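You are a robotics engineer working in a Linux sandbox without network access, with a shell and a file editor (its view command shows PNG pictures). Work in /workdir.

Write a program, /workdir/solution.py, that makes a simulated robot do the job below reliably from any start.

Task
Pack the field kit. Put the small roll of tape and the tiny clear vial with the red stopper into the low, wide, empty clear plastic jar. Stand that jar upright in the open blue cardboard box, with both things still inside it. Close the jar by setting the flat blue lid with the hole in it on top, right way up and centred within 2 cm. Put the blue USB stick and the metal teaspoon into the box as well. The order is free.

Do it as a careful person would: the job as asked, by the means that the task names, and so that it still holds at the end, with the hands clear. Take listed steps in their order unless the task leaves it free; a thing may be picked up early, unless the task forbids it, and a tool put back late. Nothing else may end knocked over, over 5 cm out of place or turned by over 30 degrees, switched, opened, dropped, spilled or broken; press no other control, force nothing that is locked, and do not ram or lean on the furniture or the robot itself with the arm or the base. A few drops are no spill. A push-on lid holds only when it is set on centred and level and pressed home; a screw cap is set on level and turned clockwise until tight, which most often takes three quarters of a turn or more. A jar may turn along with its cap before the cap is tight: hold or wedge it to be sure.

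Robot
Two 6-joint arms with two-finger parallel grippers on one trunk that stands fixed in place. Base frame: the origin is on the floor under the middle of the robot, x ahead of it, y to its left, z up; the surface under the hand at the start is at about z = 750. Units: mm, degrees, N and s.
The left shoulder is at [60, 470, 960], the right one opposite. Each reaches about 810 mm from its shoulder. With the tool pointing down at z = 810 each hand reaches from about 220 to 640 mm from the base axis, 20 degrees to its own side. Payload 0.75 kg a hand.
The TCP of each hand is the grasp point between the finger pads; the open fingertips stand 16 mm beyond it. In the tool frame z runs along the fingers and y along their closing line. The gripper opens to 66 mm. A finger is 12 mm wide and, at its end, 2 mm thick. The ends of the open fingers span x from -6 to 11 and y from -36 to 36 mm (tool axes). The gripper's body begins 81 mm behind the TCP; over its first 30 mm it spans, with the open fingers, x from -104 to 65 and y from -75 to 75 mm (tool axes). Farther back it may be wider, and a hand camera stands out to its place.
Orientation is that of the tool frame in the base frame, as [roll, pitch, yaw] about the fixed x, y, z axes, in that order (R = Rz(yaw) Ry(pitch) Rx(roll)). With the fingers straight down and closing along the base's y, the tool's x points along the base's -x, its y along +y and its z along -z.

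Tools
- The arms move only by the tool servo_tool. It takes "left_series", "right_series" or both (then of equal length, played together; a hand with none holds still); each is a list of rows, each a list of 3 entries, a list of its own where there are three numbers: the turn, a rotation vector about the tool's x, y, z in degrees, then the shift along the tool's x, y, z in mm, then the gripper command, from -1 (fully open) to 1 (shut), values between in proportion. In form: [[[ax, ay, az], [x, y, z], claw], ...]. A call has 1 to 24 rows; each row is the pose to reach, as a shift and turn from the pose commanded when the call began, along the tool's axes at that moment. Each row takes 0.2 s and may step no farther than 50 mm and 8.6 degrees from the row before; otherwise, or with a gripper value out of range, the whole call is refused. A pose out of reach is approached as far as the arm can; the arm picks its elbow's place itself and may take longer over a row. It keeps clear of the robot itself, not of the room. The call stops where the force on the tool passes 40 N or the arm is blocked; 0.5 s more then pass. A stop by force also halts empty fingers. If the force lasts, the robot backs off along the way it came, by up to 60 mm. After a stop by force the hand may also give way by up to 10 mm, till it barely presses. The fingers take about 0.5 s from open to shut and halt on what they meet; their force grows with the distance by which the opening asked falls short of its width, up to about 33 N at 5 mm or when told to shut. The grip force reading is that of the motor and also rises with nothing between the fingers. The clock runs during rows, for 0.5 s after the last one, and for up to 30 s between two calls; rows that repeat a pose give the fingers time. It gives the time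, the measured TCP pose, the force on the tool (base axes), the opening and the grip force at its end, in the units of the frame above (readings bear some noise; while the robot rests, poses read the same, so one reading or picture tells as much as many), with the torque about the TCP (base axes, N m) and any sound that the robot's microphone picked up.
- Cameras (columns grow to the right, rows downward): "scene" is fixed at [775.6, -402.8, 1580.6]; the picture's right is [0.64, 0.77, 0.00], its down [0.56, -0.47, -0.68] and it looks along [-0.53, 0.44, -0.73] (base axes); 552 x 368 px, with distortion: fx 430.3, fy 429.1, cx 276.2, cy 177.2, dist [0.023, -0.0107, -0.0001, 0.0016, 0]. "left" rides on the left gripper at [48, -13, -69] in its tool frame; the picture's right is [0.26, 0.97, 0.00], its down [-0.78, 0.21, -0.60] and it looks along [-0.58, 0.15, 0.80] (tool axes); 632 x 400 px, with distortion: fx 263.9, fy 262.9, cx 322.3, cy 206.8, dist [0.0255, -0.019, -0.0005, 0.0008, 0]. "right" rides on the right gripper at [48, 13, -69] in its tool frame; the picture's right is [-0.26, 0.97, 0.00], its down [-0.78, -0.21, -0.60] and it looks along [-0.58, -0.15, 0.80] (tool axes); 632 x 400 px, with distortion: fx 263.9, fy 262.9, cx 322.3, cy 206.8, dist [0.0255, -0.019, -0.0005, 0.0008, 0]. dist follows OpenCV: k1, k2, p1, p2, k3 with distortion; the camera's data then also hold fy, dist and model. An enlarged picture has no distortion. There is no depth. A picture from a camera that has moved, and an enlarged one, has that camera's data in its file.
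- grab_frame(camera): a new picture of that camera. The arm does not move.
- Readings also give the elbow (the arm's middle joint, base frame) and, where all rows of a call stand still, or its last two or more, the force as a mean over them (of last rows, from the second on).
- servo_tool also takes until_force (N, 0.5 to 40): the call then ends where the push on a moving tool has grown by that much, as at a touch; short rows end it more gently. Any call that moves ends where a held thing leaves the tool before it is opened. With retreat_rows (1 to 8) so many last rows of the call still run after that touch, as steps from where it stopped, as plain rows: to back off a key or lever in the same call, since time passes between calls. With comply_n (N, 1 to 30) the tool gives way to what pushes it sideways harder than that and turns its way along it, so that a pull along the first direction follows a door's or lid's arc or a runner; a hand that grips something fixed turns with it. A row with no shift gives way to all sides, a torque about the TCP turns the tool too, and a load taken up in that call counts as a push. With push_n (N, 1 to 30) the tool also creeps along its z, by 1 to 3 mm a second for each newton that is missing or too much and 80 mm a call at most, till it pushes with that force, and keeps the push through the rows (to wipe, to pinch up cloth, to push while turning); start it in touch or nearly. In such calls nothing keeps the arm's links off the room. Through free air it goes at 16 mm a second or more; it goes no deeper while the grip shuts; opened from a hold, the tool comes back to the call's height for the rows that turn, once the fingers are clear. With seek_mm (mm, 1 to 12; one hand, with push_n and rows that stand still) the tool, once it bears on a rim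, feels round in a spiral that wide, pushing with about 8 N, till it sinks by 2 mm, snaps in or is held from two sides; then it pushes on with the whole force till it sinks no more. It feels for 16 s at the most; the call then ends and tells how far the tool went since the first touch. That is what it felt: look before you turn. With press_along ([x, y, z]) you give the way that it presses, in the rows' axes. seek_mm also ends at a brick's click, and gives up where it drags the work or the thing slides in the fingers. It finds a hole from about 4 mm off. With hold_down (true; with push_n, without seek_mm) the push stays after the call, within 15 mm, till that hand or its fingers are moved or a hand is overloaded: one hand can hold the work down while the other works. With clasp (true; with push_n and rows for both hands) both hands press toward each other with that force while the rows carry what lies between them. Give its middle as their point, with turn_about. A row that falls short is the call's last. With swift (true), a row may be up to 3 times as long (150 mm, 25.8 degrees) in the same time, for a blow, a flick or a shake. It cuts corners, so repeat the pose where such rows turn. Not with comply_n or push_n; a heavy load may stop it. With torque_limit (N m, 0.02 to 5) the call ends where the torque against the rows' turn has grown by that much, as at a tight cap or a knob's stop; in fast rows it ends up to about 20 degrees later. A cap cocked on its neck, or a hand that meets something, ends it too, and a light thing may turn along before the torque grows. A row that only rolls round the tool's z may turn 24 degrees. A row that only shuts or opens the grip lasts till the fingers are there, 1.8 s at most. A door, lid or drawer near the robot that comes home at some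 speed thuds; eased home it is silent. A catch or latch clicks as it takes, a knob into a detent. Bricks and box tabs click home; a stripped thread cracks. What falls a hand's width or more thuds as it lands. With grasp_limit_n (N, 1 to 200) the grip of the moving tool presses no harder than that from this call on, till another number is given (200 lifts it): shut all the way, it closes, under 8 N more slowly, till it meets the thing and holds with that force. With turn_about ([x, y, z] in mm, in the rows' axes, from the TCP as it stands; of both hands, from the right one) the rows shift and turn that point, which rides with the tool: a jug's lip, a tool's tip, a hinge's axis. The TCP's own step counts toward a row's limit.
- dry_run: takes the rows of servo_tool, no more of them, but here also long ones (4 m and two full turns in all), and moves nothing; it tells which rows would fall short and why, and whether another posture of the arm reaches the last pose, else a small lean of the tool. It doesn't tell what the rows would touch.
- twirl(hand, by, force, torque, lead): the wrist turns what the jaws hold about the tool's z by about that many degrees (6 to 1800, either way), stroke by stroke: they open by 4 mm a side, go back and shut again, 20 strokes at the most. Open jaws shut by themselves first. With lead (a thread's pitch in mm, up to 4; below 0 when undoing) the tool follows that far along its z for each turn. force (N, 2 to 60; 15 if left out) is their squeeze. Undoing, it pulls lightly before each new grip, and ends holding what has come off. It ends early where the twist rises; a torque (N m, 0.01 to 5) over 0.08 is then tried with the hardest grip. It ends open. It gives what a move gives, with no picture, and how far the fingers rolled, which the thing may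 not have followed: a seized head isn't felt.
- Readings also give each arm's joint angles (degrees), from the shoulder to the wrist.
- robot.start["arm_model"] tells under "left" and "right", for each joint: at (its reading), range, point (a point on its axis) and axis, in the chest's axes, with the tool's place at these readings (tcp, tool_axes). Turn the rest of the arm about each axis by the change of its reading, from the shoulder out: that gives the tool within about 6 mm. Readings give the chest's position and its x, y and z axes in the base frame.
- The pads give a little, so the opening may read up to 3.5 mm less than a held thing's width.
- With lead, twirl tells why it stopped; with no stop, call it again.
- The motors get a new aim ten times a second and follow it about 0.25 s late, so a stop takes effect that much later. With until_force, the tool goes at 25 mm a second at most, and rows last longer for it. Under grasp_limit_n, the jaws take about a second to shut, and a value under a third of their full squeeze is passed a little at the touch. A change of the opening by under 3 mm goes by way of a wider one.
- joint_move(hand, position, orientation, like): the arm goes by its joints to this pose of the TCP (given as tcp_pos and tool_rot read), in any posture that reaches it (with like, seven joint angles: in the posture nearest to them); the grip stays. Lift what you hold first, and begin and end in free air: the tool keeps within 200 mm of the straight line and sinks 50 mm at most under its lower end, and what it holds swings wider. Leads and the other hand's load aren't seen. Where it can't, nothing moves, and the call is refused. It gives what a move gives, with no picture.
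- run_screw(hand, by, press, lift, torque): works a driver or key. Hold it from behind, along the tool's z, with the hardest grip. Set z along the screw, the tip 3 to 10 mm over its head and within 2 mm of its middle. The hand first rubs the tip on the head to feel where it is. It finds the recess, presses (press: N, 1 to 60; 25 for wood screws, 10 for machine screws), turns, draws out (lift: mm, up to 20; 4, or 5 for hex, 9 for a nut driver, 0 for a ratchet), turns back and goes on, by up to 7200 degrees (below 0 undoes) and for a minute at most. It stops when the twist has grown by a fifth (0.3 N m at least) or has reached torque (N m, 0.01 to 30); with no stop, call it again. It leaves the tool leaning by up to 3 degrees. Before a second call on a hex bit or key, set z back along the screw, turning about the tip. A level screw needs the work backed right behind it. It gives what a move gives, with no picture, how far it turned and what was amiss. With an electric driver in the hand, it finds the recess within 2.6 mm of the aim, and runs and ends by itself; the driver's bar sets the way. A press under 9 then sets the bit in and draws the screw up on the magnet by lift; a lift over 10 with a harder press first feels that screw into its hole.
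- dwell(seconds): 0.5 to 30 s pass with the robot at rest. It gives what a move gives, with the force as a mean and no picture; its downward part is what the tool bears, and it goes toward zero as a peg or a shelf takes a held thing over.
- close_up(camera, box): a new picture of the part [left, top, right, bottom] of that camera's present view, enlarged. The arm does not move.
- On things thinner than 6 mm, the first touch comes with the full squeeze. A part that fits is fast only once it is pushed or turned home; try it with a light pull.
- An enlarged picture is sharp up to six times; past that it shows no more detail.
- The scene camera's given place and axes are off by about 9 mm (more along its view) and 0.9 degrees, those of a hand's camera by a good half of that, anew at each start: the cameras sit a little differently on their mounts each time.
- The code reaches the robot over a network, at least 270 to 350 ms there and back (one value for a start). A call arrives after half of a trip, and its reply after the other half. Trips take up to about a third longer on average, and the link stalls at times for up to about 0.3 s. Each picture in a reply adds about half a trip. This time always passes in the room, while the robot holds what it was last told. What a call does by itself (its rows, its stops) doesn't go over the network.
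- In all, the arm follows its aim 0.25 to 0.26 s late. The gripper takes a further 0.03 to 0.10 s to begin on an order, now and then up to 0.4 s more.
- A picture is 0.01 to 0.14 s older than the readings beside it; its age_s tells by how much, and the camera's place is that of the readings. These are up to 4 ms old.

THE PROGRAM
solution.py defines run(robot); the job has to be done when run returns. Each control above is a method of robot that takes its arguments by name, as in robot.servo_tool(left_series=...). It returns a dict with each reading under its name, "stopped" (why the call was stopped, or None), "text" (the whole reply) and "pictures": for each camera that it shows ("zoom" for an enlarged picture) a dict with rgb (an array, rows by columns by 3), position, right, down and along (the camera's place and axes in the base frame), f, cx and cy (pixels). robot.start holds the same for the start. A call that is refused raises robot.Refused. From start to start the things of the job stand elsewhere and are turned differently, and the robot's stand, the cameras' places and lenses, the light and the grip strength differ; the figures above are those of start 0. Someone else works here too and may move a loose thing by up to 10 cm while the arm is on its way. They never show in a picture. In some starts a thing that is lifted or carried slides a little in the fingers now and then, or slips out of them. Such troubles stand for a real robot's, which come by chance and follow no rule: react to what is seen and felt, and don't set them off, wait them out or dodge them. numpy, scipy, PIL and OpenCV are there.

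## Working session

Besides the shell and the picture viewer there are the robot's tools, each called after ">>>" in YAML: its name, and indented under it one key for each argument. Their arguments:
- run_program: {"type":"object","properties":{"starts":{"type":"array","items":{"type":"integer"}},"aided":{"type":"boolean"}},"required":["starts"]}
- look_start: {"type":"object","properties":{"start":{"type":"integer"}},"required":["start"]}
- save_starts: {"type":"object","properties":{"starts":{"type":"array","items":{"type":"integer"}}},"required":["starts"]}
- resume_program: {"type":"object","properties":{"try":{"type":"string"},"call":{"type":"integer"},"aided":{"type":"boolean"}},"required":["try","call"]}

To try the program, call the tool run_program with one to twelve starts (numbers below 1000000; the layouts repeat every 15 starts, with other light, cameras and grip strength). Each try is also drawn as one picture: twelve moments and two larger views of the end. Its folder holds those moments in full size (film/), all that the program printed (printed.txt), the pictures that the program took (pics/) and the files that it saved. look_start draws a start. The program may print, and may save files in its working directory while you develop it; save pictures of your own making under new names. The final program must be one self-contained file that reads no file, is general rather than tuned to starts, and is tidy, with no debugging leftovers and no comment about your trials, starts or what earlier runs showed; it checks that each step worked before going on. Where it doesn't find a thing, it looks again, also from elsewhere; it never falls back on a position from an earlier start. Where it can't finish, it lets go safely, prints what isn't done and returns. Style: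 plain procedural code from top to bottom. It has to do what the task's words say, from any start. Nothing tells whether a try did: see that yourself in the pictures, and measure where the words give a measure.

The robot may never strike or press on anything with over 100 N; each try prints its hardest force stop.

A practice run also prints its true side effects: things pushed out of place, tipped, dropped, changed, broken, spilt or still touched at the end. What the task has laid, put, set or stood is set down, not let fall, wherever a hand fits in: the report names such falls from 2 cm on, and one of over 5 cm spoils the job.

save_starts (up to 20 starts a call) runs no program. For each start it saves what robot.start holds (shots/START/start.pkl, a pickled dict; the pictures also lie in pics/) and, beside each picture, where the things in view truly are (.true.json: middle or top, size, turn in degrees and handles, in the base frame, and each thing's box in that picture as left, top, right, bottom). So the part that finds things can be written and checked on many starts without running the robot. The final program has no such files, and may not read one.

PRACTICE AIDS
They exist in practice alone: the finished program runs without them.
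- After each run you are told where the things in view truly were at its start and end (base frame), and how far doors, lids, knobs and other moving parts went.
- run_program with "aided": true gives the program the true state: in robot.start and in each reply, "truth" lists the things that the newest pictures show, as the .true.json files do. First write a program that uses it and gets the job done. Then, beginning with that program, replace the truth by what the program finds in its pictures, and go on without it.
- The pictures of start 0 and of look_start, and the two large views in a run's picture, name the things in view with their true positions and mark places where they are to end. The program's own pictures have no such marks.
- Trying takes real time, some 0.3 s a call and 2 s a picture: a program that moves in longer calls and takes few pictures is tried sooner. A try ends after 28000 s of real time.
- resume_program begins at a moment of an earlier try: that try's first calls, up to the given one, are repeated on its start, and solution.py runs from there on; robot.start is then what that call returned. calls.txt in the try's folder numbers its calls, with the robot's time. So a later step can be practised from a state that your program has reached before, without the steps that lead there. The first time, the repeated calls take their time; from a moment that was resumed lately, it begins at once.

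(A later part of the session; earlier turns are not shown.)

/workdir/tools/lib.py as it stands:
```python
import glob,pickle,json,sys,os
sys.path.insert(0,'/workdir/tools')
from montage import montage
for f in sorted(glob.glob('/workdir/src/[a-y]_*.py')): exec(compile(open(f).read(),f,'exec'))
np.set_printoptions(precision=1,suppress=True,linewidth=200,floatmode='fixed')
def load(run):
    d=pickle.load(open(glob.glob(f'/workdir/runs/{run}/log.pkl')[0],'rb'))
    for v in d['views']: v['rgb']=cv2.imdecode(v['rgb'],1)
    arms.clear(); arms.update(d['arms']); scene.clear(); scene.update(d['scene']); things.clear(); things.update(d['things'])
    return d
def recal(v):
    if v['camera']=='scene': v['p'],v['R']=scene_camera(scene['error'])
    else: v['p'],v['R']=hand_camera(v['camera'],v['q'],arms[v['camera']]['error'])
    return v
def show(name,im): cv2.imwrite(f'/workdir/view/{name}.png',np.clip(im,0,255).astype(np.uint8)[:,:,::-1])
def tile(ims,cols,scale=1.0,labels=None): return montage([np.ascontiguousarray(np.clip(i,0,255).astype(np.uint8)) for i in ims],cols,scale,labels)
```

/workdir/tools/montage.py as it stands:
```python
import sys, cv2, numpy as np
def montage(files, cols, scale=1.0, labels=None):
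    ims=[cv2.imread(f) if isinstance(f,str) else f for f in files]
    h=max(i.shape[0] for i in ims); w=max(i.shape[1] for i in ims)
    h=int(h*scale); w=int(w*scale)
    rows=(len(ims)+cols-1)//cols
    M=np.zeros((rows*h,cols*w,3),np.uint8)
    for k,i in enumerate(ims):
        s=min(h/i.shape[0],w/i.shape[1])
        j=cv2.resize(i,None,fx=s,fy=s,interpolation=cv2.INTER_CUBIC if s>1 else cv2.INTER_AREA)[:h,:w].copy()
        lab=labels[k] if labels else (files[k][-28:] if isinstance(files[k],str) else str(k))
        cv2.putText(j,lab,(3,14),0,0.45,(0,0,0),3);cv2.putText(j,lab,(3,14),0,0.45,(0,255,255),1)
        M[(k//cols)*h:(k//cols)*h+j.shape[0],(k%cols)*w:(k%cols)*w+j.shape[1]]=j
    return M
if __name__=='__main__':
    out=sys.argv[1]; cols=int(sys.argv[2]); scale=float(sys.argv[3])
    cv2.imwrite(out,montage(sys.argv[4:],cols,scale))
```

View /workdir/view/a.png

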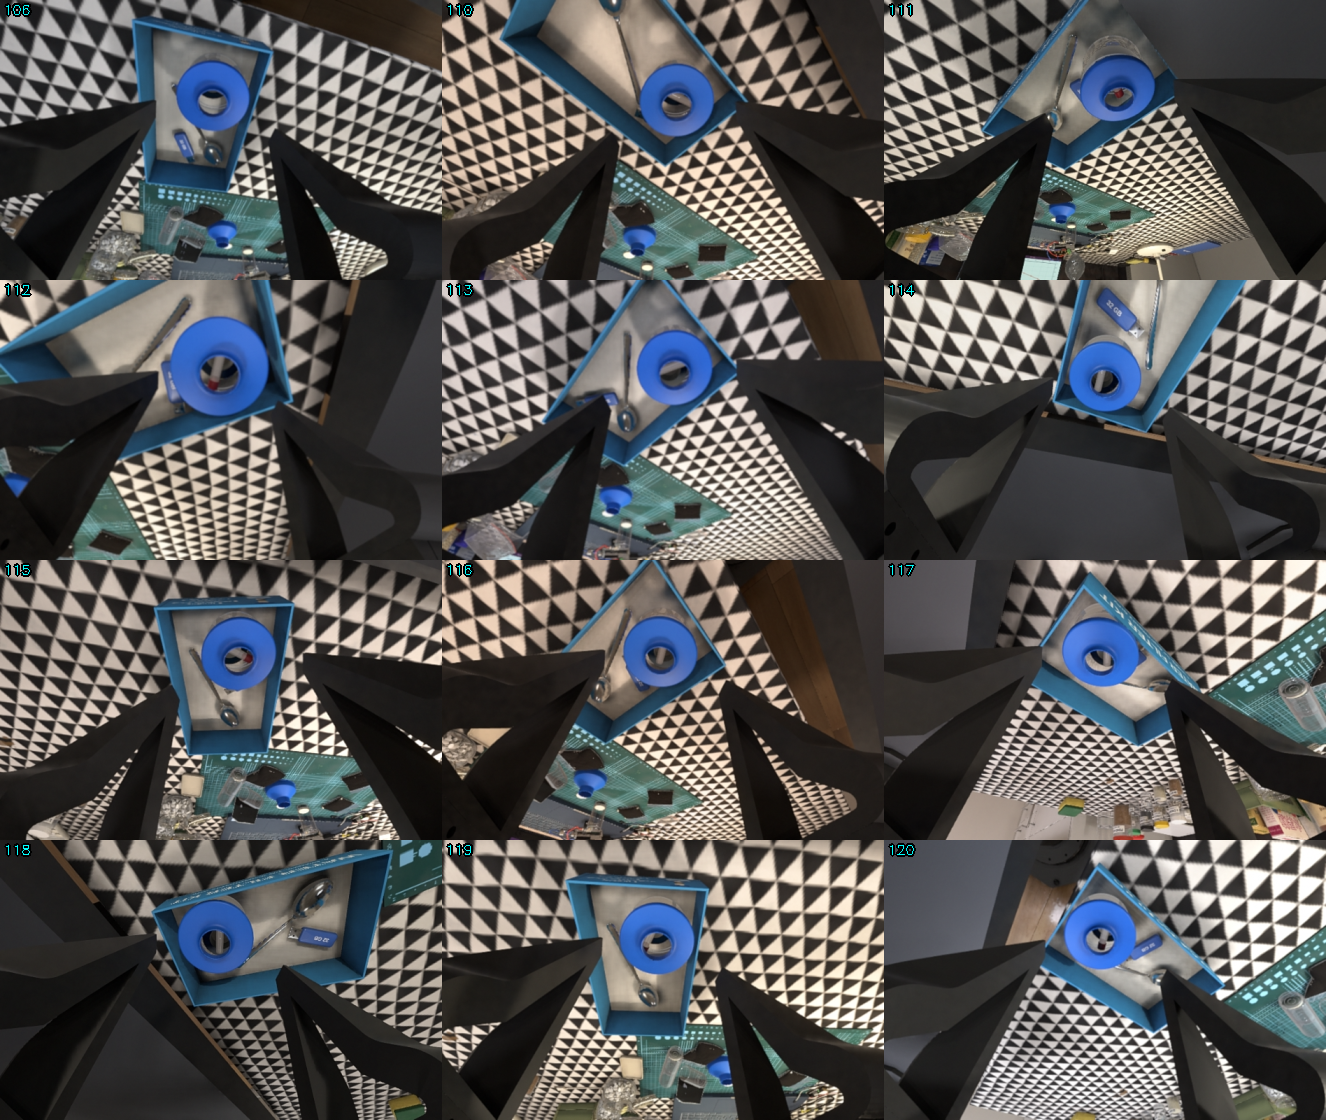

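View /workdir/view/b.png

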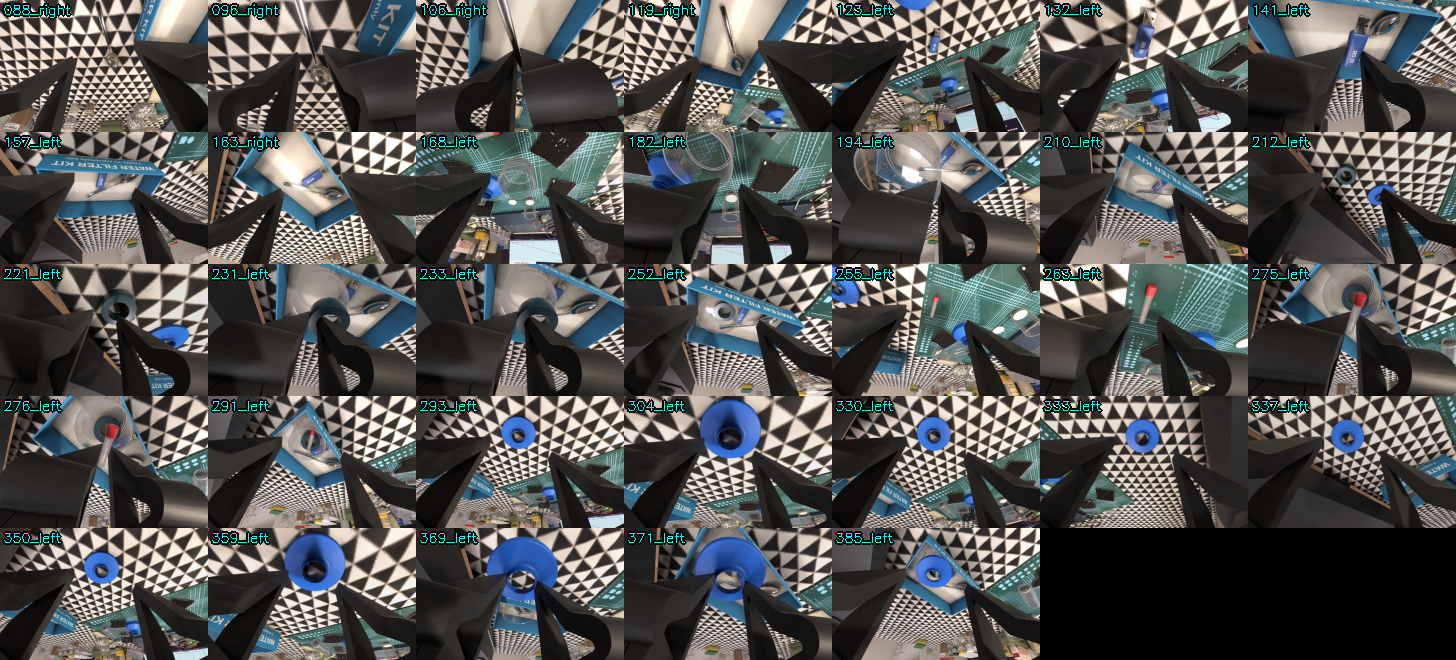

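```bash
cd /workdir/tools && cat > t72.py <<'EOF'
from lib import *
def rd(f): return cv2.imread(f)[:,:,::-1]
def hp(s): return [f for f in sorted(glob.glob(f'/workdir/runs/028_start{s}/pics/*.png')) if 'left' in f or 'right' in f]
fs=hp(106)[-15:]
show('a',tile([rd(f) for f in fs],5,0.45,[os.path.basename(f)[:-4] for f in fs]))
fs=hp(111)[16:]
show('b',tile([rd(f) for f in fs],9,0.26,[os.path.basename(f)[:-4] for f in fs]))
EOF
python3 t72.py; cd ../runs; for s in 106 110 111 112 113 114 115 116 117 118 119 120; do echo $s $(awk '{printf "%s", ($4=="close_up")?"z":"."}' 028_start$s/calls.txt | grep -oE "z{4,}" | awk '{printf "%d ", length($0)}'); done
```

```text
106 8 8 8
110 6 14
111 6 14 7 7
112 8 16
113 8 7
114 6 6
115 8 16
116 6 7
117 8 8 8 8
118 7 7
119 6 6
120 6 6
```

View /workdir/view/a.png

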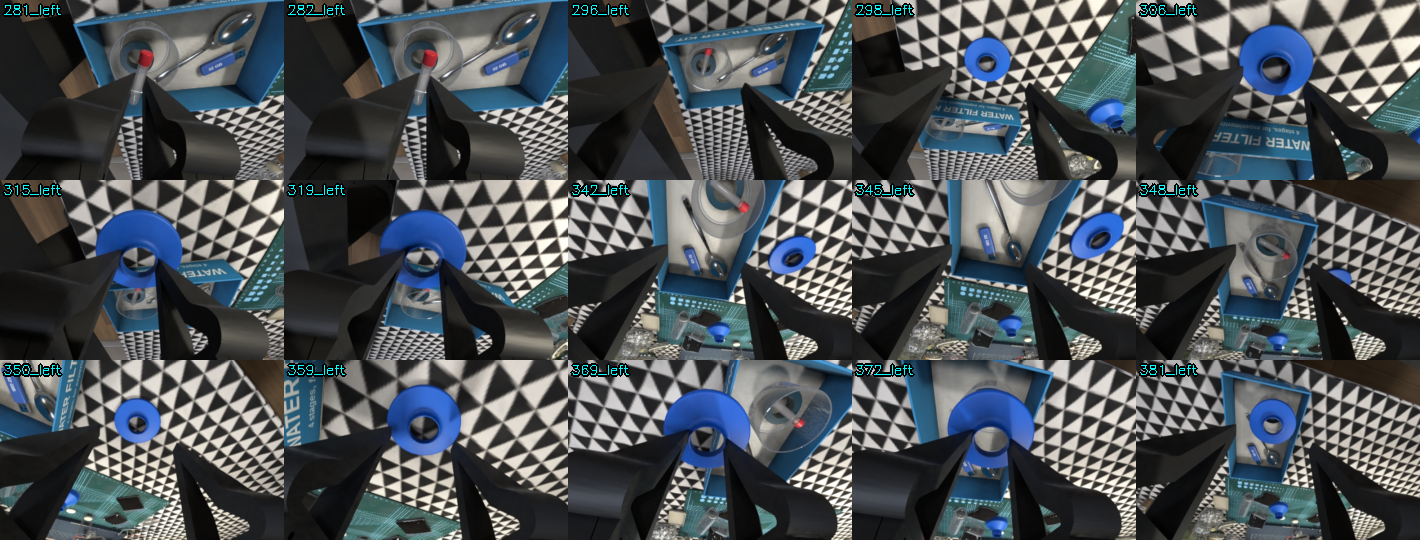

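View /workdir/view/b.png

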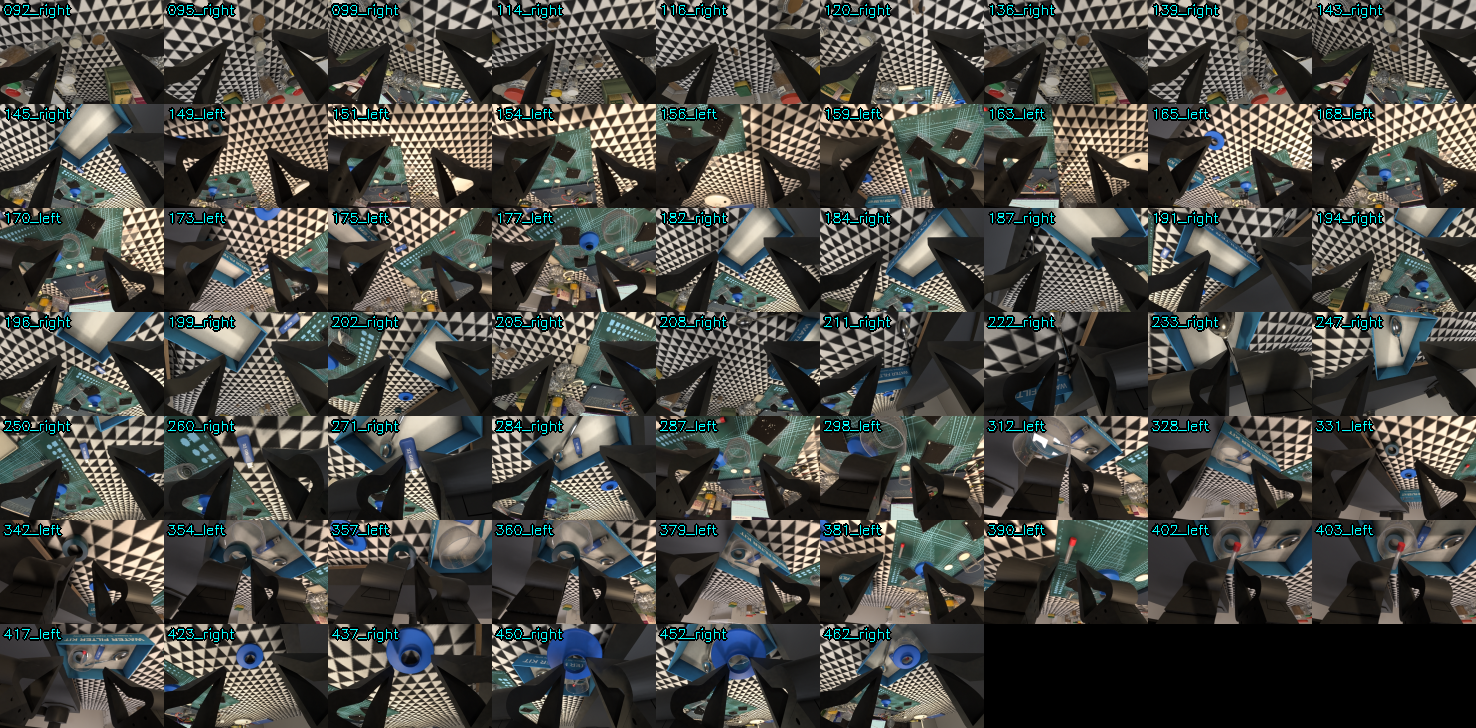

